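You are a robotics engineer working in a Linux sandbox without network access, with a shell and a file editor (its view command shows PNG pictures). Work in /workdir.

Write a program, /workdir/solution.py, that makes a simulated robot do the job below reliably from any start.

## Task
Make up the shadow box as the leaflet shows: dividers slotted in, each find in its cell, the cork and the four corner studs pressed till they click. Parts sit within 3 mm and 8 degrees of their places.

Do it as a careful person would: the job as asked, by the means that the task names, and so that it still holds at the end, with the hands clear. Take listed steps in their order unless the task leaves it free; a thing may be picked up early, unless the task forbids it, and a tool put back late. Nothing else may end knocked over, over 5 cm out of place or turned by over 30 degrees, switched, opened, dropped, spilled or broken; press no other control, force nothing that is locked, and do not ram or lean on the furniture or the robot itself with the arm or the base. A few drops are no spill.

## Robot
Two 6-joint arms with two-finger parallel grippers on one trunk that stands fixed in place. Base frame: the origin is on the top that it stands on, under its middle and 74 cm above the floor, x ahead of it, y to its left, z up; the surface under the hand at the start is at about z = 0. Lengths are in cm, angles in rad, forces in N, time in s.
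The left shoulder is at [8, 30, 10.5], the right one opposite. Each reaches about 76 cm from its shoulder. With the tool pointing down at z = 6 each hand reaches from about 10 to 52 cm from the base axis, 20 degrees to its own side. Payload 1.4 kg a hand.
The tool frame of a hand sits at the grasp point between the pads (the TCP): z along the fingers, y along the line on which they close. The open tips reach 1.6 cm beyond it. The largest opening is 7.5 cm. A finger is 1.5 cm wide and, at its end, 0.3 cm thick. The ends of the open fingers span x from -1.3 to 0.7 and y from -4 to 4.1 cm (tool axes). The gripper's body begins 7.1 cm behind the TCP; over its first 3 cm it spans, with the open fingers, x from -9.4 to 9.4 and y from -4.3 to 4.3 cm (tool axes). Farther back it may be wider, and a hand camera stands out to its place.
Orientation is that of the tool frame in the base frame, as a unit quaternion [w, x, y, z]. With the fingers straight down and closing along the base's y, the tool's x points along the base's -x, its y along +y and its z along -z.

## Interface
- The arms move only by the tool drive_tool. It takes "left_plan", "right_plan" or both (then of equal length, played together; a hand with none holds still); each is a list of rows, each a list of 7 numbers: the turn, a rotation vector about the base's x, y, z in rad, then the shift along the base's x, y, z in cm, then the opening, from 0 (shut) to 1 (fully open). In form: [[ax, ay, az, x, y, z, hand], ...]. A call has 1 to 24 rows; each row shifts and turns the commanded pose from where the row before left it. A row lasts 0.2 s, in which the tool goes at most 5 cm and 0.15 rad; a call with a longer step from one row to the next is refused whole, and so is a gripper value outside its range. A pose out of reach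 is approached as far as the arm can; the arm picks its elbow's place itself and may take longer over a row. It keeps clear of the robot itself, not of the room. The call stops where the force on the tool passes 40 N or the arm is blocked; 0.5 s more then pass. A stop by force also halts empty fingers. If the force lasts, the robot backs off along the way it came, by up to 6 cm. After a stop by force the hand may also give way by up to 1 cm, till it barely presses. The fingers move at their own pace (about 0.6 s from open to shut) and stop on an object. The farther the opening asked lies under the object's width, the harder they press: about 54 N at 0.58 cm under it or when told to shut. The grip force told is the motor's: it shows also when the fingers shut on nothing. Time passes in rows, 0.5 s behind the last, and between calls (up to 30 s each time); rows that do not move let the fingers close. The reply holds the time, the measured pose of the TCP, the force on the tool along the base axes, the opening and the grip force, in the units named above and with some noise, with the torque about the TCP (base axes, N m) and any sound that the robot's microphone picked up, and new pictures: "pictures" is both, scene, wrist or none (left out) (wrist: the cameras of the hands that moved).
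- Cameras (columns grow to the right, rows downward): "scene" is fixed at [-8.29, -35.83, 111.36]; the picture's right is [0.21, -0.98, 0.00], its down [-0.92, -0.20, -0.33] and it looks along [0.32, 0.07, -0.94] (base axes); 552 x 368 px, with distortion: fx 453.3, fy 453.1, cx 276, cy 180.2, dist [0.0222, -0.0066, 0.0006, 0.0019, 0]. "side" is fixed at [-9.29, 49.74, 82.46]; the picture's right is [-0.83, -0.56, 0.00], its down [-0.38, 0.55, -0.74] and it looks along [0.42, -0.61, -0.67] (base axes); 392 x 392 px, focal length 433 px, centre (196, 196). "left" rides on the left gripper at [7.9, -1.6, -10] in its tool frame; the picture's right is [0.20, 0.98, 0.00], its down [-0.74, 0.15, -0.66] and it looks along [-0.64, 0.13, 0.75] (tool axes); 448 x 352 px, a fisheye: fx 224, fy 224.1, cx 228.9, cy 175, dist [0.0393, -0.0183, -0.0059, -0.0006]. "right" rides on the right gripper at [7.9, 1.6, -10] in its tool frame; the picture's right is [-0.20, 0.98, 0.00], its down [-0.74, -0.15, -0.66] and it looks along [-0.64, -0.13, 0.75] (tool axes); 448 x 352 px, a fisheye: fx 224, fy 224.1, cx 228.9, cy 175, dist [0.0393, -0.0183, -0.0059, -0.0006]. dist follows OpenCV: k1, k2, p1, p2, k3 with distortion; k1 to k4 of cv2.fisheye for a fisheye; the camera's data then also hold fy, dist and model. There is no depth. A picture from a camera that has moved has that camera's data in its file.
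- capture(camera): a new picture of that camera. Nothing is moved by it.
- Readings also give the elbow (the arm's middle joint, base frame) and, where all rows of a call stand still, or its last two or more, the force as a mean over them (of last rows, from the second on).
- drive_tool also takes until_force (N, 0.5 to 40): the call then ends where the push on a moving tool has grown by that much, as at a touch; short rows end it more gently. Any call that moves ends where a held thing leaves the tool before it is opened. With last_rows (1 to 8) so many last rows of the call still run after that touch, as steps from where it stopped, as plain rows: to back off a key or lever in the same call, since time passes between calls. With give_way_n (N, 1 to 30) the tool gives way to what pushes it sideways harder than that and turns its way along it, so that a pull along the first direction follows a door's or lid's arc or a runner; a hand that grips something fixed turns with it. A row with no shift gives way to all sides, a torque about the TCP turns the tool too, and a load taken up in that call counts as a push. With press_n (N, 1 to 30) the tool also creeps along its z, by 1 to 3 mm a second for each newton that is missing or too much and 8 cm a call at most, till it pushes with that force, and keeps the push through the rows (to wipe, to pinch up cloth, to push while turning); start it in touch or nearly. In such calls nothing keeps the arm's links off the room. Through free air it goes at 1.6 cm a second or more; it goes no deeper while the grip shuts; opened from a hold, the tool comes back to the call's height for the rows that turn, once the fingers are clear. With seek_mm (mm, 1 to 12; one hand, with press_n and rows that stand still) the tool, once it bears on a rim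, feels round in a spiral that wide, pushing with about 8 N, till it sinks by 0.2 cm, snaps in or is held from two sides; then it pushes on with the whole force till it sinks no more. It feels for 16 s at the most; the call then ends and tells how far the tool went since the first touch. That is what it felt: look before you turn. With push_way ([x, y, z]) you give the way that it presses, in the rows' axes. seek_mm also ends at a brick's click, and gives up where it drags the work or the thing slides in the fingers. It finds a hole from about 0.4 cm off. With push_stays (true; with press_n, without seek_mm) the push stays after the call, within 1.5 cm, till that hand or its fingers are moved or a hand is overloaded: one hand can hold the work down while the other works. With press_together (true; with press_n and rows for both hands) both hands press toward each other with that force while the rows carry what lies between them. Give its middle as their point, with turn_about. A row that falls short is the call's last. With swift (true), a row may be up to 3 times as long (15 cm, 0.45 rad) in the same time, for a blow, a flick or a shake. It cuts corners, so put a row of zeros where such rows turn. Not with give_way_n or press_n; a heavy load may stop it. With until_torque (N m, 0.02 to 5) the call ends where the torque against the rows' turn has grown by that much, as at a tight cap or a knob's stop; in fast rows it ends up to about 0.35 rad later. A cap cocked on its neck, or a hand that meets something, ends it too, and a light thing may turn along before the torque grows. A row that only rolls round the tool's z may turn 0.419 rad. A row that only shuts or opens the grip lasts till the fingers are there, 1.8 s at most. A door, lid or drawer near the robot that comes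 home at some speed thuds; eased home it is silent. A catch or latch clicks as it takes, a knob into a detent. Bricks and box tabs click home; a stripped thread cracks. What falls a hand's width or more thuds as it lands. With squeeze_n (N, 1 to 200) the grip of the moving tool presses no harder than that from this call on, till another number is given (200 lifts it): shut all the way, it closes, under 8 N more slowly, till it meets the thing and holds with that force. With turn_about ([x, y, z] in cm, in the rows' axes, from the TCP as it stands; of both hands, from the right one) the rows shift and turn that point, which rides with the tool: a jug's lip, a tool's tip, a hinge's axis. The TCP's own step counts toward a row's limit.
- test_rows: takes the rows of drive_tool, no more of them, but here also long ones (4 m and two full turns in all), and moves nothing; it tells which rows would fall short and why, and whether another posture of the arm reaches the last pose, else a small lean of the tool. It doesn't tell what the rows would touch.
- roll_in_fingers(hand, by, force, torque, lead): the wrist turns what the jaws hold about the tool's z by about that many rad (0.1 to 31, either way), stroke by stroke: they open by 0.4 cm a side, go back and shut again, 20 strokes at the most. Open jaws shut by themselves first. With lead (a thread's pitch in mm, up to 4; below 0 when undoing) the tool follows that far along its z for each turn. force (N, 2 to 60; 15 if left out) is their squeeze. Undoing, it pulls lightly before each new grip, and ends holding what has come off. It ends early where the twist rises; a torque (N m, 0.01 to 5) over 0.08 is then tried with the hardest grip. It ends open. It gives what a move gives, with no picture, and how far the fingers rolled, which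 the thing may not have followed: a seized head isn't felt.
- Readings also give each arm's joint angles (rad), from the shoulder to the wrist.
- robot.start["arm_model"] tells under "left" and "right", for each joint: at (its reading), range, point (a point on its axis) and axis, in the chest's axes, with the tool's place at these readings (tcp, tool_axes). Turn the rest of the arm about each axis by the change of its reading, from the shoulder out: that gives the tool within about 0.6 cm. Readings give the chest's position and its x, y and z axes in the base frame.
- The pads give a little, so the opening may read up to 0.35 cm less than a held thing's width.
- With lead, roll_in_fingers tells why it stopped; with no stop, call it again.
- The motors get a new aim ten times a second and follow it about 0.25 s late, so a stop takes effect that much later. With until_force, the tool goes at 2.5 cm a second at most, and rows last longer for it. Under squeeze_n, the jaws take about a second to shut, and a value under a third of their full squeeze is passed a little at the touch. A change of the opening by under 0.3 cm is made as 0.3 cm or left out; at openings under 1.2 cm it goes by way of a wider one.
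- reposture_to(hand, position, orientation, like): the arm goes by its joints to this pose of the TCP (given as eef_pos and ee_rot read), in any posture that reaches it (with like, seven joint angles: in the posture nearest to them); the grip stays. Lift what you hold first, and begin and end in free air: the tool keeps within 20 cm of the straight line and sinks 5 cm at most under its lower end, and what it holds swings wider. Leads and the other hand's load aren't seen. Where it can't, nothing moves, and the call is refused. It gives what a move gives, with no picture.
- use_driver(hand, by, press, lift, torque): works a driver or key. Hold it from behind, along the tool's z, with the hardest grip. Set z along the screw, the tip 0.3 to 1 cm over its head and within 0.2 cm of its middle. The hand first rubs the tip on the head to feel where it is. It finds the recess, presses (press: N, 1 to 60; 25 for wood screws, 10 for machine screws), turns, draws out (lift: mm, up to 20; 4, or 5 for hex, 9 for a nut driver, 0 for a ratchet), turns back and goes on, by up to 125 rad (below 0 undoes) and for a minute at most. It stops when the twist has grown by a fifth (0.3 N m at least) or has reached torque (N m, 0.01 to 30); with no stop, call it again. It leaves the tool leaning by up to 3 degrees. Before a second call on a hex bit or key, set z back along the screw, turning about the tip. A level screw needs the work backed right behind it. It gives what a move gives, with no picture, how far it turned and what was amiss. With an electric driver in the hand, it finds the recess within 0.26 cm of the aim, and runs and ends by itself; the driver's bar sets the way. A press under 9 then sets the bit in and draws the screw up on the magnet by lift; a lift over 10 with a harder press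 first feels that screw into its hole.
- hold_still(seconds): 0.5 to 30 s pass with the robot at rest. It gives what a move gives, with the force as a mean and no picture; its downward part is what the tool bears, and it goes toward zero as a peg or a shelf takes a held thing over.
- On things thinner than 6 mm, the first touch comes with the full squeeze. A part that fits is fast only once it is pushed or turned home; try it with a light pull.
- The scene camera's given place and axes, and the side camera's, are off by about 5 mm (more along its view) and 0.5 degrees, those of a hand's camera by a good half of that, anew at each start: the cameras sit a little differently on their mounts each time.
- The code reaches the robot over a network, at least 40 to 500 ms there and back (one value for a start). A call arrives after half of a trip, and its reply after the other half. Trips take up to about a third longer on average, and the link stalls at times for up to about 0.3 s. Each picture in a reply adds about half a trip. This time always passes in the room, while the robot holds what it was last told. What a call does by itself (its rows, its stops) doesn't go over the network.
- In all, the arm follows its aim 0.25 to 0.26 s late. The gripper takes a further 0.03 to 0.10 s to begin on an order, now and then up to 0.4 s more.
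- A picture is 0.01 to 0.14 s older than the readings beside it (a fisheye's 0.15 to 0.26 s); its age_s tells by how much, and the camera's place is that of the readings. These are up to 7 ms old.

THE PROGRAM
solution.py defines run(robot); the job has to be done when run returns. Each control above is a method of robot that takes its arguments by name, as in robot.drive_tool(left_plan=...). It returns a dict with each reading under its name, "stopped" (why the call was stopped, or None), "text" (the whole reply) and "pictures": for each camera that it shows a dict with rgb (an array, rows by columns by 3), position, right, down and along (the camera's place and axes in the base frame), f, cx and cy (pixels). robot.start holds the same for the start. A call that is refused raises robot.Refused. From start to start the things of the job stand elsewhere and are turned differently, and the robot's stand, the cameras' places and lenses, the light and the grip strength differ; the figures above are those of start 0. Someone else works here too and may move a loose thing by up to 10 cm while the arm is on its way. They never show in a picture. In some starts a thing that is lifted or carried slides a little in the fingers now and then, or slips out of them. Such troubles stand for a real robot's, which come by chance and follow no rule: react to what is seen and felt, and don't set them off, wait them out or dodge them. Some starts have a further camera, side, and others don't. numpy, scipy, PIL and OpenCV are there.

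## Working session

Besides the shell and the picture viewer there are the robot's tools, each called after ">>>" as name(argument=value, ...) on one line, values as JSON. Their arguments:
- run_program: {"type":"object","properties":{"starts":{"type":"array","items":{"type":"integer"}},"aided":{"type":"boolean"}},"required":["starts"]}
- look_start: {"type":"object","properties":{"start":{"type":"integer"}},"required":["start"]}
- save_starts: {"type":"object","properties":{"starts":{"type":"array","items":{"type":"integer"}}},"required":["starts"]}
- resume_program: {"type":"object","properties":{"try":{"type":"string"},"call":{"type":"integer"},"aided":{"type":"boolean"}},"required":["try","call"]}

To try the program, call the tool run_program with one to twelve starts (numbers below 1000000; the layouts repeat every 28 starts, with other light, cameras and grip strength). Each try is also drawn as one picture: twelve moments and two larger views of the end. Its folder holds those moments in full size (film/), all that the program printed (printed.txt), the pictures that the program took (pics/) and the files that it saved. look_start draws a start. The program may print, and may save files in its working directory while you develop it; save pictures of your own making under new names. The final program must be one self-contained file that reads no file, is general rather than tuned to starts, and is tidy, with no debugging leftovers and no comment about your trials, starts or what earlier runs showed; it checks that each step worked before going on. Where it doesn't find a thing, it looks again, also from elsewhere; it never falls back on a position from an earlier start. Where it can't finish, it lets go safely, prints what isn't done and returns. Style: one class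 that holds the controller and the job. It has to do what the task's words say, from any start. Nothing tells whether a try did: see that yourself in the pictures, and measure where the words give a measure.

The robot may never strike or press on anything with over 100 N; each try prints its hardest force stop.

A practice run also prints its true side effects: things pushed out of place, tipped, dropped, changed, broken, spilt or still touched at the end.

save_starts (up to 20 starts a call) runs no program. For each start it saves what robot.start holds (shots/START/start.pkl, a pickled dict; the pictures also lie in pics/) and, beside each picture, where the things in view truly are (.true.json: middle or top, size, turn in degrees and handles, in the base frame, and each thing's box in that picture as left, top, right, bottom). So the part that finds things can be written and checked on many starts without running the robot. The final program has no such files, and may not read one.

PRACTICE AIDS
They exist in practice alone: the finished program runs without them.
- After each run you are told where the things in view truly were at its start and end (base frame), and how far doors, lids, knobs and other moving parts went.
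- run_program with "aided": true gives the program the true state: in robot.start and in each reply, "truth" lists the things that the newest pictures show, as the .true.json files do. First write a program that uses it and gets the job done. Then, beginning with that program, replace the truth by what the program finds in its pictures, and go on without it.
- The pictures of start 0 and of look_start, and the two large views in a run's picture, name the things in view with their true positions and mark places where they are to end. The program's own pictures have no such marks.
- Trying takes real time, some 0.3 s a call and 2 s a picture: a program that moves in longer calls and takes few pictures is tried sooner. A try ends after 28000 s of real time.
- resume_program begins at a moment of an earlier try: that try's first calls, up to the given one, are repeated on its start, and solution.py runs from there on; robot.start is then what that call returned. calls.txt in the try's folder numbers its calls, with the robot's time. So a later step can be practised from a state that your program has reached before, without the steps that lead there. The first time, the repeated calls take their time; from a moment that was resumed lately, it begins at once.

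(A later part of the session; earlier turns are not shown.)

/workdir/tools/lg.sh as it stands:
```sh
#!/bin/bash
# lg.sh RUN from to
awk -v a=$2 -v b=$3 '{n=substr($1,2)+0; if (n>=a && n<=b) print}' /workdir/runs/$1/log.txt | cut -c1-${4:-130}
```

View /workdir/runs/033_start165/film.png

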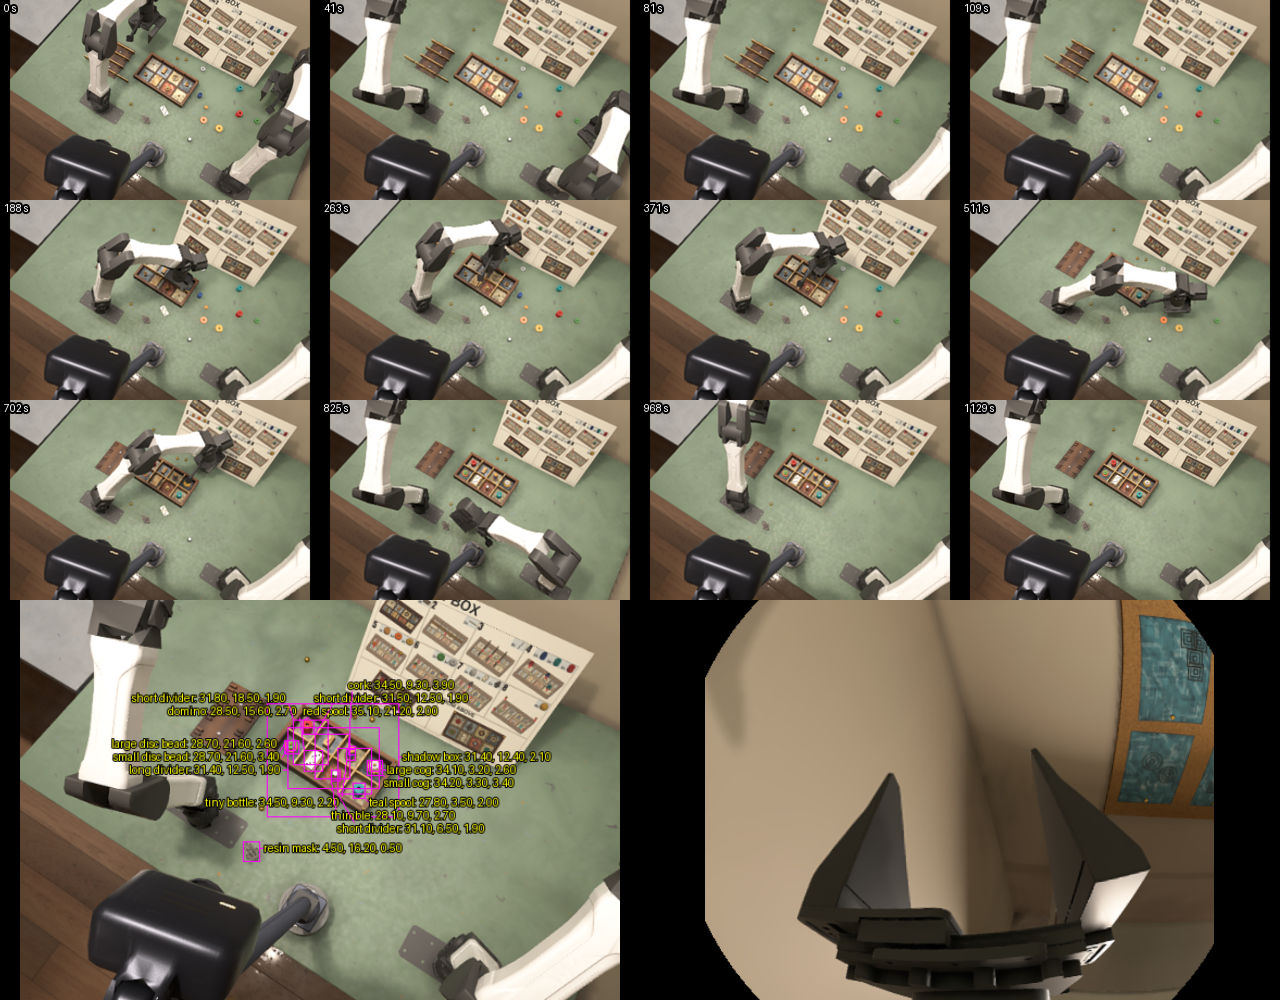

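```bash
cd /workdir; grep -c "" runs/03[0-3]_*/log.txt | wc -l; for r in runs/02[6-9]_* runs/03[0-3]_*; do a=$(grep -c "LOSE" $r/log.txt); b=$(grep -c "PLAN None" $r/log.txt); c=$(grep -c "LOOK_AGAIN" $r/log.txt); d=$(grep -ci "square_up" $r/log.txt); e=$(grep -ci "set_down" $r/log.txt); [ "$a$b$c$d" != "0000" ] && echo "$r lose $a none $b again $c square $d setdown $e"; done; cat tools/devjob.py
```

```text
36
runs/026_start104 lose 0 none 0 again 1 square 0 setdown 4
runs/026_start111 lose 0 none 11 again 0 square 3 setdown 0
runs/026_start84 lose 0 none 6 again 0 square 0 setdown 6
runs/026_start88 lose 0 none 7 again 0 square 9 setdown 2
runs/026_start89 lose 0 none 0 again 1 square 0 setdown 2
runs/026_start93 lose 0 none 0 again 2 square 0 setdown 6
runs/026_start96 lose 0 none 0 again 1 square 24 setdown 4
runs/027_start96 lose  none  again  square  setdown 
runs/029_start114 lose 0 none 1 again 0 square 0 setdown 2
runs/029_start115 lose 0 none 0 again 0 square 27 setdown 7
runs/029_start124 lose 0 none 0 again 10 square 3 setdown 4
runs/029_start132 lose 0 none 2 again 0 square 3 setdown 2
runs/029_start139 lose 0 none 13 again 0 square 0 setdown 0
runs/030_start1 lose  none  again  square  setdown 
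runs/031_start148 lose 0 none 0 again 1 square 0 setdown 2
runs/031_start152 lose 0 none 1 again 4 square 0 setdown 2
runs/031_start155 lose 0 none 0 again 1 square 0 setdown 0
runs/031_start157 lose 0 none 0 again 1 square 0 setdown 4
runs/031_start160 lose 0 none 0 again 1 square 0 setdown 2
runs/032_start158 lose 0 none 0 again 2 square 0 setdown 6
runs/032_start162 lose 0 none 0 again 2 square 0 setdown 0
runs/032_start168 lose 0 none 0 again 1 square 0 setdown 2
runs/032_start169 lose 0 none 0 again 2 square 3 setdown 2
runs/032_start170 lose 0 none 0 again 1 square 0 setdown 2
runs/032_start173 lose 0 none 0 again 1 square 0 setdown 2
runs/032_start175 lose 0 none 0 again 1 square 3 setdown 6
runs/032_start177 lose 0 none 0 again 1 square 0 setdown 2
runs/033_start165 lose 0 none 5 again 1 square 0 setdown 0
runs/033_start166 lose 0 none 0 again 1 square 0 setdown 0
runs/033_start178 lose 0 none 0 again 1 square 6 setdown 6
runs/033_start179 lose 0 none 0 again 5 square 12 setdown 4
runs/033_start181 lose 0 none 0 again 0 square 6 setdown 6
runs/033_start205 lose 1 none 0 again 1 square 0 setdown 2
# logging subclass for practice runs
from dev import *
def f(a,n=2): return '['+' '.join(f'%.{n}f'%x for x in np.ravel(a))+']'
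class Dev(ShadowBoxJob):
    target=None
    def log(s,*a):
        with open('log.txt','a') as o: print(f"#{s.robot.n} t{s.reply['time']:.0f}",*a,file=o)
    def snap(s,name):
        d={k:v for k,v in s.__dict__.items() if k not in('robot','views','reply','lastbox','stances')}
        d['parts']=[Record(**{**vars(p),'kind':Record(name=p.kind.name)}) for p in s.parts]
        if s.held: d['held']=Record(**{**vars(s.held),'part':[i for i,p in enumerate(s.parts) if p is s.held.part][0]})
        pickle.dump(d,open(f'snap_{s.robot.n}_{name}.pkl','wb'))
    def drive(s,hand,*a,**k):
        ok=super().drive(hand,*a,**k)
        extra=[l for l in s.reply['text'].split('\n') if not l.startswith(('left_','right_','chest','time','left joints','right joints','stops so far'))]
        if not ok or extra: s.log('drive',ok,s.reply['stopped'],extra)
        return ok
    def ms(s,hand):
        if not(s.held and s.target is not None and s.seen is not None): return ''
        T=s.tool(hand); P=T@s.held.pose; G=s.seen@s.target; d=flat_pose(0,0,-yaw_of(T))[:3,:3]@(P[:3,3]-G[:3,3])
        return 'miss '+f(d)+' %.0f'%(offset(G,P)[5]*1e3)
    def settle(s,hand,T,tol,*a,**k):
        n=s.robot.n; ok=super().settle(hand,T,tol,*a,**k); h=s.tool(hand)
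        s.log(' settle',ok,'n',s.robot.n-n,'err',f(h[:3,3]-T[:3,3]),s.ms(hand)); return ok
    def glide(s,hand,T,push=0,**k):
        ok=super().glide(hand,T,push,**k); s.log(' glide',sys._getframe(1).f_code.co_name,push or '','err',f(s.tool(hand)[:3,3]-T[:3,3]),'F',f(s.reply[hand+'_force'],0),s.ms(hand)); return ok
    def calibrate(s,close):
        ok=super().calibrate(close); s.log('calibrate',ok,len(close),f(s.state[BOX_STATE])); return ok
    def take_stock(s,views):
        super().take_stock(views); s.log('STOCK missing',[p.kind.name for p in s.parts if s.place_of(p) is None]); s.snap('stock')
    def plan_for(s,parts):
        p=super().plan_for(parts); s.snap('plan')
        s.log('PLAN',*( (p.part.kind.name,p.hand,'lean %.0f'%(np.arcsin(norm(p.grip[:2,2]))/DEG),'hold %.1f'%apply(inverse(p.pick.spin)@p.grip,(0,0,1.2))[0] if p.part.kind.racked else '','cost %.1f'%p.cost,'w%.1f/%.1f lead %.0f gap %.1f'%(p.width,p.pick.opening,norm(p.pick.lift[:2]),min(guard_gap(q,p.pick.opening) for q in p.pick.ends)),'from',f(p.part.pose[:2,3],0),'to',f(p.target[:2,3],0),'relay' if p.seat is None else '') if p else [None])); return p
    def measure(s,part,view,where,*a,**k):
        r=super().measure(part,view,where,*a,**k)
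        if sys._getframe(1).f_code.co_name in('sight','pick_up'): s.log(' measure',part.kind.name,'%.2f'%r.rating,f(offset(where,r.place)[[0,1,2,5]]))
        return r
    def feel_table(s,hand,T):
        h=super().feel_table(hand,T); s.log(' table',h and round(h,2)); return h
    def close_on(s,plan,where):
        ok=super().close_on(plan,where); s.log(' close',ok,s.reply[plan.hand+'_opening'],s.reply[plan.hand+'_finger_force'],f(offset(inverse(plan.grip),s.held.pose)[:3]) if ok else ''); s.snap('close'); return ok
    def match_held(s,*a):
        r=super().match_held(*a); s.merits.append(r.merit); return r
    def fit_held(s,view):
        s.merits=[]; b=s.held.pose; ok=super().fit_held(view); s.log(' held merit',' '.join('%.2f'%m for m in s.merits),f(s.held.pose[:3,3]-b[:3,3]),f(offset(b,s.held.pose)[3:]*1e3,0),'SLID' if s.held.doubt else '',s.ms(view.hand))
        s.pic(view,'held',[(s.held.part.kind.solid,inverse(s.mount(view.hand))@s.held.pose,())]); return ok
    def bear_on(s,e):
        super().bear_on(e); s.log(' BLOCKED excess %.2f'%e,s.ms(s.held.hand))
    def fit_box(s,view,others=(),**k):
        r=super().fit_box(view,others,**k)
        if sys._getframe(1).f_code.co_name=='fitted':
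            o=offset(s.box(),s.camera(view.hand,view.q)@r.pose); s.log(' box share %.2f n %d'%(r.share,r.count),f(o[:3]),f(o[3:]*1e3,0)); s.lastbox=(s.filled_box(),r.pose,others)
        return r
    def sight_box(s,view):
        s.seen=super().sight_box(view); return s.seen
    def pic(s,view,name,items):
        with open('fits.pkl','ab') as o: pickle.dump((s.robot.n,name,view.hand,view.gripper,items+[getattr(s,'lastbox',None)]),o)
    def check_seat(s,part,view,box):
        kind, expected = part.kind, inverse(view.camera) @ box @ part.seat
        c=fit(view, kind.solid, expected, [0.2, 0.2, 0.05, 0.03, 0.03, 0.1 if kind.period else 1e-4], (4, 3, 2, 1.5), others=s.others_in(view, part)); m=offset(expected,c.pose)
        ok=super().check_seat(part,view,box)
        s.log('SEATED' if ok else 'UNSEEN',part.kind.name,'rating %.2f share %.2f n %d'%(c.share*(.5+.5*looks_like(kind,view,c.pose)),c.share,c.count),f(m[:3]),f(m[3:]*1e3,0))
        s.pic(view,'seated',[(part.kind.solid,c.pose,())])
        return ok
    def inspect(s,parts,hand):
        if len(parts)>1: s.log('FINAL'); s.snap('final')
        super().inspect(parts,hand)
        for p in parts:
            if not p.confirmed: s.log('MISPLACED',p.kind.name,p.pose is not None and f(p.pose[:3,3]))
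    def wiggle(s,r):
        super().wiggle(r); s.log(' WIGGLE',sys._getframe(1).f_code.co_name,s.ms(s.held.hand))
    def insert(s):
        s.target=s.held.seat; ok=super().insert(); s.log('insert',ok,s.ms(s.held.hand)); s.target=None; return ok
    def pick_up(s,plan):
        ok=super().pick_up(plan); s.log('pick',ok); return ok
for _n in 'lose look_again look_everywhere set_down square_up find_box_again deliver fasten anchor regrip'.split():
    def _w(s,*a,_n=_n,**k):
        if _n not in('deliver','fasten'): s.log(_n.upper())
        r=getattr(ShadowBoxJob,_n)(s,*a,**k)
        if _n!='deliver' or not r: s.log(' ',_n,'->',r,s.clicked if _n=='fasten' else '')
        return r
    setattr(Dev,_n,_w)
class Abort(Exception): pass
_old=Dev.log
def _log(s,*a):
    _old(s,*a)
    if a and a[0] in ('LOSE','LOOK_EVERYWHERE','SET_DOWN','LOOK_AGAIN','FIND_BOX_AGAIN','SQUARE_UP'):
        s.troubles=getattr(s,'troubles',0)+1
        if s.troubles>getattr(s,'patience',99): raise Abort()
    if a and str(a[0]).startswith('PLAN') and s.reply['time']>getattr(s,'limit',1e9): raise Abort()
Dev.log=_loggrep: runs/027_start96/log.txt: No such file or directory
grep: runs/027_start96/log.txt: No such file or directory
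grep: runs/027_start96/log.txt: No such file or directory
grep: runs/027_start96/log.txt: No such file or directory
grep: runs/027_start96/log.txt: No such file or directory
grep: runs/030_start1/log.txt: No such file or directory
grep: runs/030_start1/log.txt: No such file or directory
grep: runs/030_start1/log.txt: No such file or directory
grep: runs/030_start1/log.txt: No such file or directory
grep: runs/030_start1/log.txt: No such file or directory
```

```bash
cd /workdir; tools/lg.sh 033_start179 60 200 135 | grep -v "glide rise" | head -190
```

```text
#60 t143  held merit 0.81 [-0.01 0.01 0.01] [1 5 -3]  
#60 t143 pick True
#62 t146  box share 0.79 n 443 [0.12 0.10 0.07] [-8 -9 -1]
#62 t146  held merit 0.78 [-0.00 -0.00 0.01] [2 3 -1]  
#63 t148  settle True n 1 err [-0.07 -0.05 -0.37] miss [-0.02 0.06 2.57] -1
#64 t148  box share 0.81 n 439 [-0.05 0.17 0.06] [-11 -5 2]
#64 t148  held merit 0.89 [-0.00 0.00 0.00] [2 0 1]  miss [-0.14 0.20 2.53] -3
#66 t153  settle True n 2 err [-0.01 0.01 0.00] miss [0.02 0.01 2.79] -0
#67 t154  glide lower_to  err [0.05 -0.00 0.18] F [-0 -1 -0] miss [-0.01 -0.05 1.90] -0
#68 t156  glide work_in 3 err [-0.03 -0.01 -0.33] F [-2 3 -0] miss [-0.03 0.04 0.77] -0
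#69 t157  glide work_in 3 err [-0.06 -0.04 -0.20] F [0 -1 2] miss [-0.06 0.06 -0.24] -0
#69 t157 insert True miss [-0.06 0.06 -0.24] -0
#70 t158  glide ease  err [0.01 0.02 0.05] F [1 -3 -1] 
#72 t161  box share 0.79 n 393 [0.01 0.01 0.02] [-10 -5 2]
#72 t161 SEATED long divider rating 0.89 share 0.89 n 146 [-0.14 0.20 -0.02] [93 9 -0]
#72 t161 FORCED unseen
#72 t161 REGRIP
#77 t172  box share 0.79 n 439 [0.01 -0.28 -0.16] [-11 -4 -2]
#79 t176  settle True n 2 err [-0.05 -0.03 0.03] 
#80 t178  close True 0.28 58.1 [-0.06 0.00 0.02]
#80 t178   regrip -> True 
#81 t180 SQUARE_UP
#84 t185  settle True n 1 err [-0.01 0.06 -0.00] 
#85 t189  glide square_up 13 err [0.19 0.03 0.62] F [-1 1 18] 
#86 t190  glide ease  err [-0.03 -0.03 0.19] F [-4 2 1] 
#87 t192  settle True n 1 err [0.09 -0.11 -0.05] 
#88 t193  glide feel_table  err [0.11 -0.09 1.32] F [1 -0 9] 
#88 t193  table 0.77
#89 t195  BLOCKED excess 0.77 
#89 t195   square_up -> None 
#89 t195 SET_DOWN
#91 t196  held merit 0.55 0.59 [0.03 0.02 0.01] [-2 -2 1]  
#92 t200  settle True n 1 err [-0.06 0.02 0.04] 
#93 t201  glide feel_table  err [0.14 -0.04 0.62] F [2 0 5] 
#93 t201  table 0.07
#94 t202  glide ease  err [-0.01 -0.01 0.04] F [0 0 2] 
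#96 t205   set_down -> True 
#96 t205 PLAN long divider right lean 10 hold -4.4 cost 1.5 w0.4/2.4 lead 0 gap 9.1 from [39 -38] to [27 -1] 
#98 t207  measure long divider 0.80 [0.75 -0.04 -0.07 0.01]
#98 t207  measure bottle 0.85 [-0.25 0.19 -0.24 -0.00]
#99 t209  settle True n 1 err [0.04 0.07 -0.00] 
#102 t213  settle True n 2 err [0.00 0.04 0.03] 
#103 t215  close True 0.32 57.7 [-0.02 0.00 -0.01]
#104 t217  held merit 0.57 0.59 [0.05 0.01 0.03] [-2 -5 14]  
#104 t217 pick True
#106 t222  box share 0.75 n 392 [0.09 -0.21 -0.10] [-8 -1 4]
#106 t222  box share 0.75 n 394 [0.09 -0.21 -0.10] [-8 -1 4]
#106 t222  held merit 0.72 [-0.02 -0.03 0.03] [-0 -7 -2]  
#107 t226  settle True n 1 err [-0.01 -0.00 -0.08] miss [0.00 -0.07 2.85] 7
#108 t226  box share 0.81 n 389 [0.09 0.01 -0.02] [-8 1 -1]
#108 t226  held merit 0.77 [0.01 -0.01 0.03] [-1 -6 -2]  miss [-0.04 -0.16 2.76] 9
#113 t236  settle True n 5 err [-0.05 -0.12 -0.20] miss [0.14 -0.02 2.56] -3
#114 t238  glide lower_to  err [-0.00 -0.12 -0.05] F [-1 1 -0] miss [0.13 0.01 1.66] -3
#115 t239  glide work_in 3 err [0.00 0.01 0.50] F [0 4 7] miss [-0.02 0.02 1.37] -4
#116 t244  WIGGLE work_in miss [-0.06 -0.00 1.04] -0
#117 t246  glide work_in 5 err [-0.01 0.06 0.71] F [-0 3 11] miss [-0.09 -0.04 1.00] 3
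#118 t251  WIGGLE work_in miss [-0.13 -0.02 0.97] 3
#119 t252  glide work_in 7 err [0.01 0.11 0.71] F [-2 -1 11] miss [-0.15 -0.02 0.94] 3
#119 t252 insert False miss [-0.15 -0.02 0.94] 3
#120 t253  glide ease  err [-0.00 -0.15 0.17] F [-1 -2 0] 
#121 t254 SQUARE_UP
#124 t260  settle True n 1 err [0.06 0.05 0.10] 
#125 t264  glide square_up 13 err [1.38 -0.20 -0.38] F [1 0 14] 
#126 t265  glide ease  err [-0.09 -0.10 0.16] F [2 0 3] 
#127 t267  settle True n 1 err [-0.04 -0.03 -0.04] 
#128 t268  glide feel_table  err [0.21 -0.13 0.58] F [-0 1 1] 
#129 t270  glide feel_table  err [0.23 -0.15 0.80] F [0 0 4] 
#129 t270  table -0.2
#130 t271  BLOCKED excess -0.20 
#130 t271   square_up -> None 
#132 t275  box share 0.76 n 391 [-0.01 -0.08 -0.03] [-6 -0 1]
#132 t275  box share 0.76 n 394 [-0.01 -0.08 -0.03] [-6 -0 1]
#132 t275  held merit 0.79 [-0.10 0.00 0.02] [-2 -8 2]  
#133 t279  settle True n 1 err [-0.01 -0.01 -0.00] miss [0.01 0.00 2.93] -2
#134 t279  box share 0.80 n 382 [0.05 0.05 -0.02] [-8 -1 -2]
#134 t279  held merit 0.79 [0.01 0.00 0.03] [-0 -6 0]  miss [-0.03 -0.09 2.91] 2
#139 t289  settle True n 5 err [-0.06 0.13 -0.02] miss [-0.14 -0.08 2.78] 1
#140 t291  glide lower_to  err [-0.09 -0.05 -0.03] F [-0 -1 0] miss [0.06 -0.10 1.70] 1
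#141 t292  glide work_in 3 err [-0.09 0.09 0.25] F [0 2 7] miss [-0.10 -0.10 1.18] 2
#142 t294  glide work_in 3 err [-0.09 0.09 0.75] F [0 4 9] miss [-0.10 -0.09 1.15] 2
#143 t298  WIGGLE work_in miss [-0.09 -0.10 1.18] 5
#144 t300  glide work_in 5 err [-0.10 0.09 0.71] F [-3 -0 10] miss [-0.13 -0.10 1.16] 2
#145 t304  WIGGLE work_in miss [-0.16 -0.13 1.16] 4
#146 t306  glide work_in 7 err [-0.07 0.11 0.69] F [-0 1 13] miss [-0.15 -0.10 1.13] 2
#146 t306 insert False miss [-0.15 -0.10 1.13] 2
#147 t307  glide ease  err [0.06 -0.11 0.15] F [1 5 4] 
#148 t308 SQUARE_UP
#151 t314  settle True n 1 err [-0.10 0.03 -0.07] 
#152 t318  glide square_up 13 err [1.12 -0.14 -0.18] F [2 -1 17] 
#153 t319  glide ease  err [-0.06 0.02 0.17] F [3 0 3] 
#154 t320  settle True n 1 err [-0.06 -0.04 -0.10] 
#155 t322  glide feel_table  err [0.16 -0.03 0.69] F [1 -1 3] 
#155 t322  table 0.14
#156 t324  BLOCKED excess 0.14 
#156 t324   square_up -> None 
#158 t328  box share 0.77 n 399 [-0.02 -0.07 0.00] [-6 -0 3]
#158 t328  held merit 0.70 [0.03 -0.03 0.04] [-1 -8 -2]  
#159 t330  settle True n 1 err [-0.00 0.03 0.02] miss [-0.04 -0.01 2.96] 3
#160 t330  box share 0.76 n 369 [0.04 0.05 -0.03] [-5 1 -1]
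#160 t330  box share 0.76 n 368 [0.04 0.05 -0.03] [-6 1 -1]
#160 t330  held merit 0.81 [0.02 0.00 0.03] [-1 -6 -1]  miss [-0.06 -0.10 2.96] 5
#164 t340  settle True n 4 err [0.04 -0.01 0.04] miss [0.07 0.02 2.82] 5
#165 t341  glide lower_to  err [0.03 -0.08 0.02] F [1 1 1] miss [0.14 0.02 1.75] 5
#166 t343  glide work_in 3 err [0.08 0.06 0.39] F [-0 1 5] miss [0.00 0.06 1.34] 3
#167 t348  WIGGLE work_in miss [-0.04 0.03 1.05] 0
#168 t349  glide work_in 5 err [0.00 0.13 0.69] F [-0 1 11] miss [-0.09 -0.02 0.98] -1
#169 t354  WIGGLE work_in miss [-0.10 -0.00 0.98] 0
#170 t355  glide work_in 7 err [0.01 0.15 0.71] F [-1 -0 13] miss [-0.12 -0.01 0.96] 0
#170 t355 insert False miss [-0.12 -0.01 0.96] 0
#171 t356  glide ease  err [0.02 -0.11 0.18] F [2 1 3] 
#172 t357 SQUARE_UP
#175 t363  settle True n 1 err [-0.04 -0.01 -0.03] 
#176 t367  glide square_up 13 err [0.96 -0.14 -0.15] F [1 -1 14] 
#177 t368  glide ease  err [-0.09 -0.06 0.17] F [2 -0 2] 
#178 t370  settle True n 1 err [0.02 -0.04 -0.04] 
#179 t372  glide feel_table  err [0.08 0.00 0.61] F [1 -0 5] 
#179 t372  table 0.06
#180 t373  BLOCKED excess 0.06 
#180 t373   square_up -> None 
#180 t373   deliver -> False 
#180 t373 SET_DOWN
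#182 t375  held merit 0.58 0.57 [0.07 -0.00 0.04] [-1 -6 -3]  
#183 t378  settle True n 1 err [-0.13 -0.01 -0.07] 
#184 t380  glide feel_table  err [0.08 -0.05 0.55] F [1 1 4] 
#184 t380  table -0.0
#185 t381  glide ease  err [-0.03 -0.00 0.04] F [1 0 1] 
#187 t384   set_down -> True 
#187 t384 PLAN long divider right lean 10 hold -4.2 cost 1.1 w0.4/2.4 lead 0 gap 10.7 from [39 -38] to [27 -2] 
#189 t386  measure long divider 0.32 [1.24 0.15 -0.02 0.06]
#189 t386 LOOK_AGAIN
#193 t397   look_again -> None 
#193 t397 pick False
#193 t397 PLAN long divider right lean 20 hold -4.2 cost 1.5 w0.4/2.4 lead 0 gap 10.8 from [38 -41] to [27 -2] 
#196 t413  measure long divider 0.05 [0.03 -0.16 -0.00 0.03]
#196 t413 LOOK_AGAIN
#200 t421   look_again -> None 
#200 t421 pick False
#200 t421 PLAN long divider right lean 10 hold -4.2 cost 2.1 w0.4/2.4 lead 0 gap 11.7 from [39 -41] to [27 -2] 
```

```bash
cd /workdir; cat tools/show.py | head -40; python tools/show.py runs/033_start179 1.4 0 2 91 104 108 132 182 189 2>&1 | tail -3
```

```text
# show.py RUN out.png scale half n1 n2 ... : pictures of calls with the logged fits
from dev import *
def fits(run):
    try: return calls(f'/workdir/runs/{run}/fits.pkl')
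    except FileNotFoundError: return []
def picture(C,n):
    while not C[n][2].get('pictures'): n-=1
    return list(C[n][2]['pictures'].items())[0]
def shown(run,ns,s,half,box=True,marks=True):
    C=calls(f'/workdir/runs/{run}/calls.pkl'); F=fits(run); out=[]
    for n in ns:
        name,p=picture(C,n); v=Record(image=p['rgb'].astype(np.float32),lens=lens_of(p)); v.clear=np.full(v.image.shape[:2],255,np.uint8)
        im=cv2.resize(bgr(v),None,fx=s,fy=s,interpolation=cv2.INTER_CUBIC); c=project(v.lens,inverse(CAMERA[name])[:3,3]+[0,0,0]) if name in HANDS else (200,180)
        c=project(v.lens,apply(inverse(CAMERA[name]),[0,0,1.8]))
        for m,nm,hand,gr,items in F:
            if m==n and marks:
                v.clear=clear_pixels(v.lens,np.eye(4),np.empty((0,4)),gr)
                for it,col in zip(items,[(255,255,0),(0,255,255)]):
                    if it and not hasattr(it[0],'contents'): it[0].contents=()
                    if it and (box or col[0]): draw(v,it[0],it[1],s,it[2],im,col,r=9)
                if nm=='seated': c=project(v.lens,items[0][1][:3,3])
        im=crop(im,c,s,half) if half else im[::-1,::-1].copy()
        cv2.putText(im,str(n),(3,14),0,.5,(255,255,255),1); out.append(im)
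    return out
if __name__=='__main__':
    run,s,half,cols=sys.argv[1],float(sys.argv[2]),int(sys.argv[3]),int(sys.argv[4])
    ims=shown(run,[int(a) for a in sys.argv[5:]],s,half,box=not os.environ.get('NOBOX'),marks=not os.environ.get('BARE'))
    while len(ims)%cols: ims.append(ims[0]*0)
    cv2.imwrite('/workdir/v/a.png',np.vstack([np.hstack(ims[i:i+cols]) for i in range(0,len(ims),cols)]))
  File "/workdir/tools/dev.py", line 13, in calls
    f=open(path,'rb'); out=[]
FileNotFoundError: [Errno 2] No such file or directory: '/workdir/runs/runs/033_start179/calls.pkl'
```

```bash
cd /workdir; NOBOX=1 python tools/show.py 033_start179 1.5 0 2 91 104 108 132 182 189 2>&1 | tail -3
```

```text
(no output)
```

View /workdir/v/a.png

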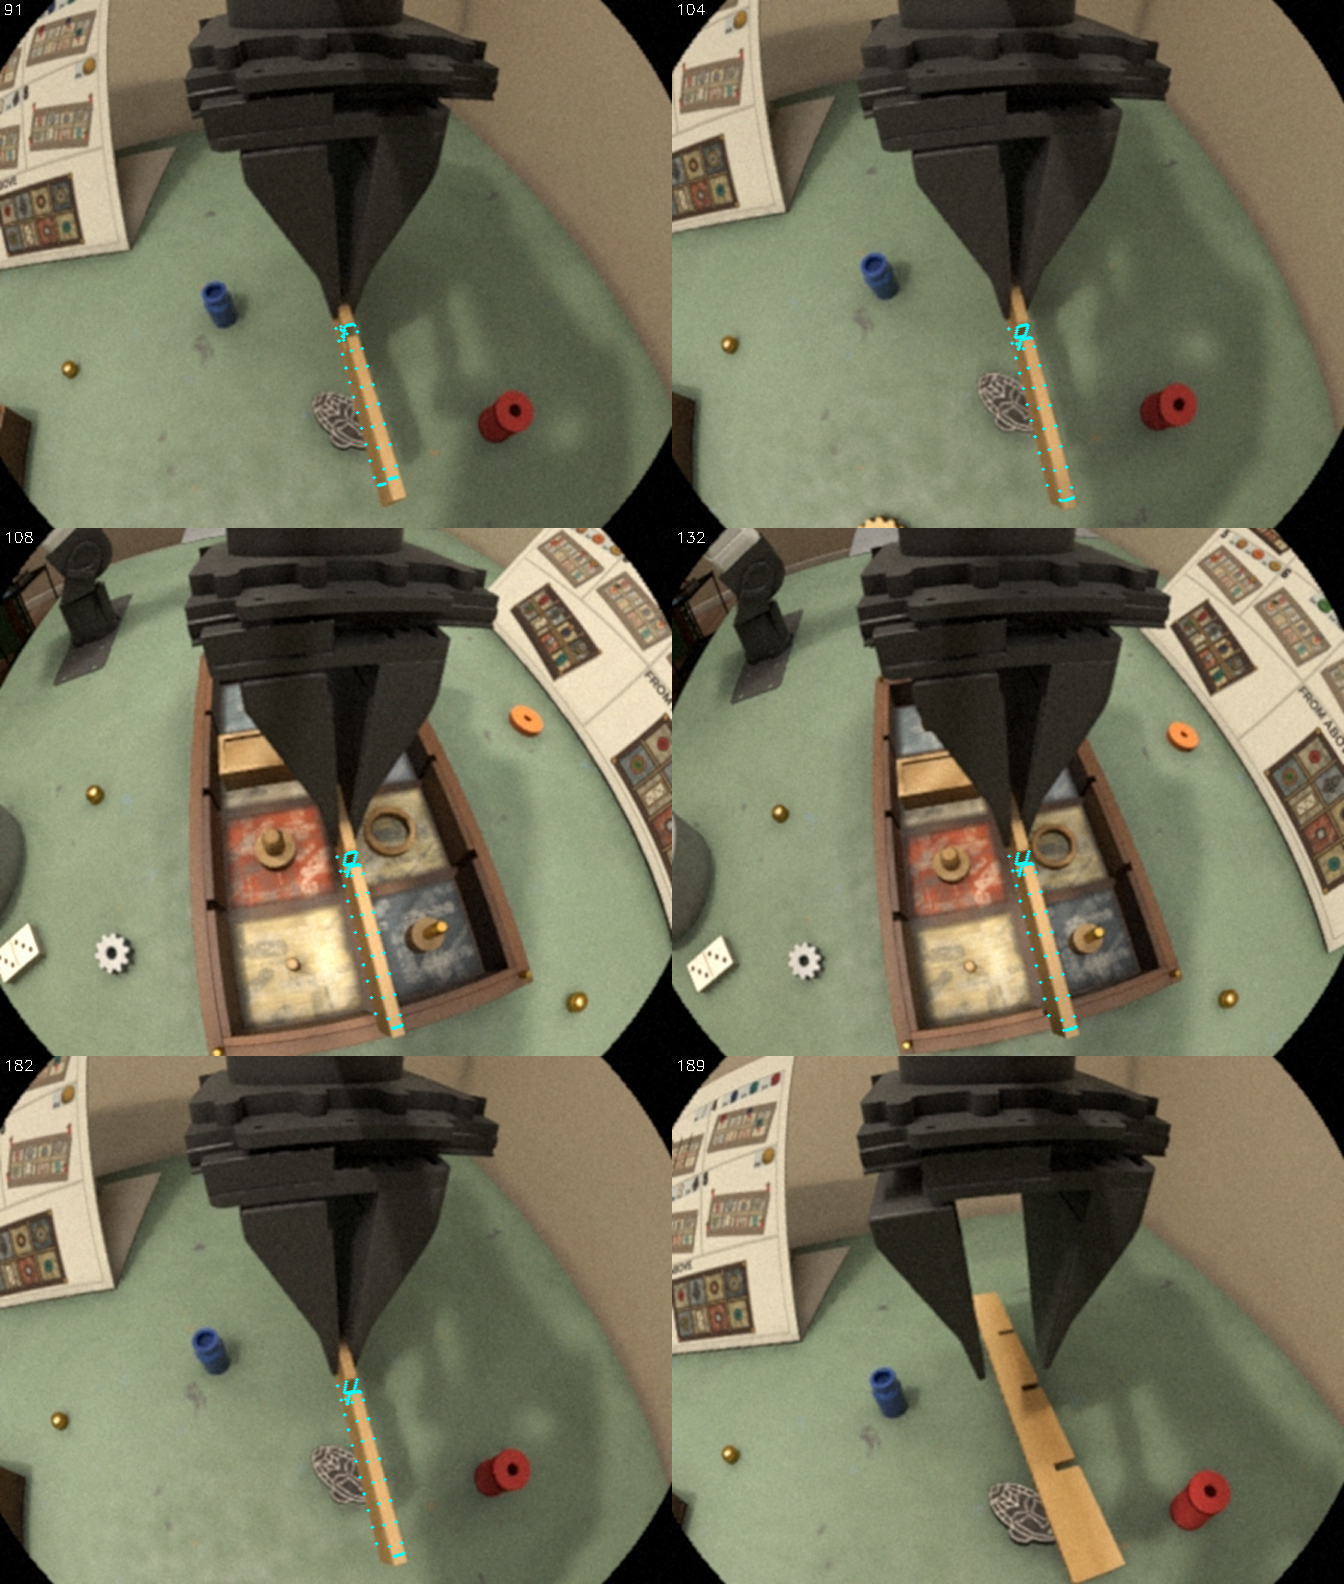

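```bash
cd /workdir; n=$(grep -n "LOSE" runs/033_start205/log.txt | cut -d: -f1); sed -n "$((n-16)),$((n+14))p" runs/033_start205/log.txt | cut -c1-170; grep -l "LOSE" runs/*/log.txt; grep -c "SLID" runs/03[1-3]_*/log.txt | grep -v ":0"
```

```text
#329 t621 insert True miss [-0.06 0.04 -0.09] -3
#330 t622  glide ease  err [0.01 -0.01 0.04] F [1 3 1] 
#332 t624  glide rise  err [0.00 -0.13 -0.13] F [-1 0 -0] 
#332 t624  box share 0.90 n 326 [0.07 -0.04 -0.02] [-2 4 0]
#332 t624 SEATED thimble rating 0.64 share 0.64 n 27 [0.09 0.09 0.01] [8 2 -0]
#332 t624 PLAN domino right lean 0  cost 1.5 w2.2/4.2 lead 0 gap 16.1 from [43 -33] to [18 7] 
#334 t629  measure domino 0.95 [-0.08 0.25 -0.26 -0.01]
#336 t634  settle True n 2 err [-0.08 -0.09 -0.18] 
#337 t635  glide feel_table  err [-0.01 -0.07 0.24] F [-1 -0 -0] 
#338 t636  glide feel_table  err [0.04 -0.04 0.46] F [1 0 4] 
#338 t636  table -0.54
#339 t638  settle True n 1 err [-0.01 0.03 0.00] 
#340 t640  close True 2.13 24.3 [-0.00 -0.08 0.14]
#341 t642 drive False stopped in row 5 (right hand): the held thing left the tool; the commanded pose is now the measured one ['stopped in row 5 (right hand): the held th
#341 t642  glide rise  err [-0.06 0.07 -0.35] F [-0 0 -0] 
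#341 t642 pick False
#341 t642 LOSE
#342 t643  glide rise  err [0.00 0.01 -0.14] F [0 0 1] 
#343 t645 LOOK_AGAIN
#343 t645   look_again -> None 
#343 t645   lose -> None 
#343 t645 PLAN domino right lean 0  cost 1.5 w2.2/4.2 lead 0 gap 16.3 from [42 -33] to [18 7] 
#343 t645 ANCHOR
#344 t646   anchor -> None 
#347 t649  measure domino 1.00 [-0.02 -0.01 -0.26 -0.00]
#348 t652  settle True n 1 err [0.12 0.04 0.25] 
#349 t653  glide feel_table  err [0.02 -0.07 0.02] F [0 -1 0] 
#350 t654  glide feel_table  err [0.02 -0.09 0.45] F [1 -1 4] 
#350 t654  table -0.55
#352 t658  settle True n 2 err [-0.07 0.02 0.05] 
#353 t660  close True 2.13 21.2 [-0.00 -0.04 -0.02]
runs/017_start1/log.txt
runs/017_start10/log.txt
runs/017_start11/log.txt
runs/017_start17/log.txt
runs/017_start4/log.txt
runs/017_start5/log.txt
runs/024_start74/log.txt
runs/033_start205/log.txt
runs/031_start151/log.txt:2
runs/031_start155/log.txt:9
runs/031_start157/log.txt:2
runs/031_start167/log.txt:14
runs/032_start161/log.txt:3
runs/032_start162/log.txt:4
runs/032_start169/log.txt:1
runs/032_start172/log.txt:6
runs/032_start173/log.txt:1
runs/032_start177/log.txt:1
runs/033_start164/log.txt:2
runs/033_start165/log.txt:1
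runs/033_start166/log.txt:2
runs/033_start178/log.txt:1
runs/033_start181/log.txt:2
runs/033_start188/log.txt:4
runs/033_start195/log.txt:5
```

```bash
cd /workdir; grep -l "left the tool" runs/*/calls.txt runs/*/log.txt 2>/dev/null | head -20; for r in 024_start74 017_start1 017_start4; do n=$(grep -n "LOSE" runs/$r/log.txt | head -1 | cut -d: -f1); echo == $r; sed -n "$((n-5)),$((n+1))p" runs/$r/log.txt | cut -c1-150; done; ls runs | wc -l
```

```text
runs/024_start74/log.txt
runs/033_start205/log.txt
== 024_start74
#637 t1341  box share 0.85 n 247 [-0.15 -0.13 0.01] [-3 5 7]
#637 t1341 insert False miss [0.20 -0.22 0.80] -2
#638 t1342  glide ease  err [-0.44 1.24 -0.07] F [1 0 1] 
#639 t1344  glide rise  err [-0.42 1.47 -0.17] F [-1 -4 -1] 
#639 t1344   deliver -> False
#639 t1344 LOSE
#640 t1345  glide rise  err [-0.49 1.43 -0.06] F [-1 -3 -1] 
== 017_start1
#59 t144  glide rise  err [-0.04 -0.01 0.05] F [-2 -4 -2] 
#59 t144 pick True
#59 t144   deliver -> False
#59 t144 SET_DOWN
#59 t144   set_down -> False
#59 t144 LOSE
#60 t146 LOOK_AGAIN
== 017_start4
#59 t158  glide rise  err [-0.09 0.05 -0.56] F [-0 -0 -1] 
#59 t158 pick True
#59 t158   deliver -> False
#59 t158 SET_DOWN
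#59 t158   set_down -> False
#59 t158 LOSE
#60 t161 LOOK_AGAIN
149
```

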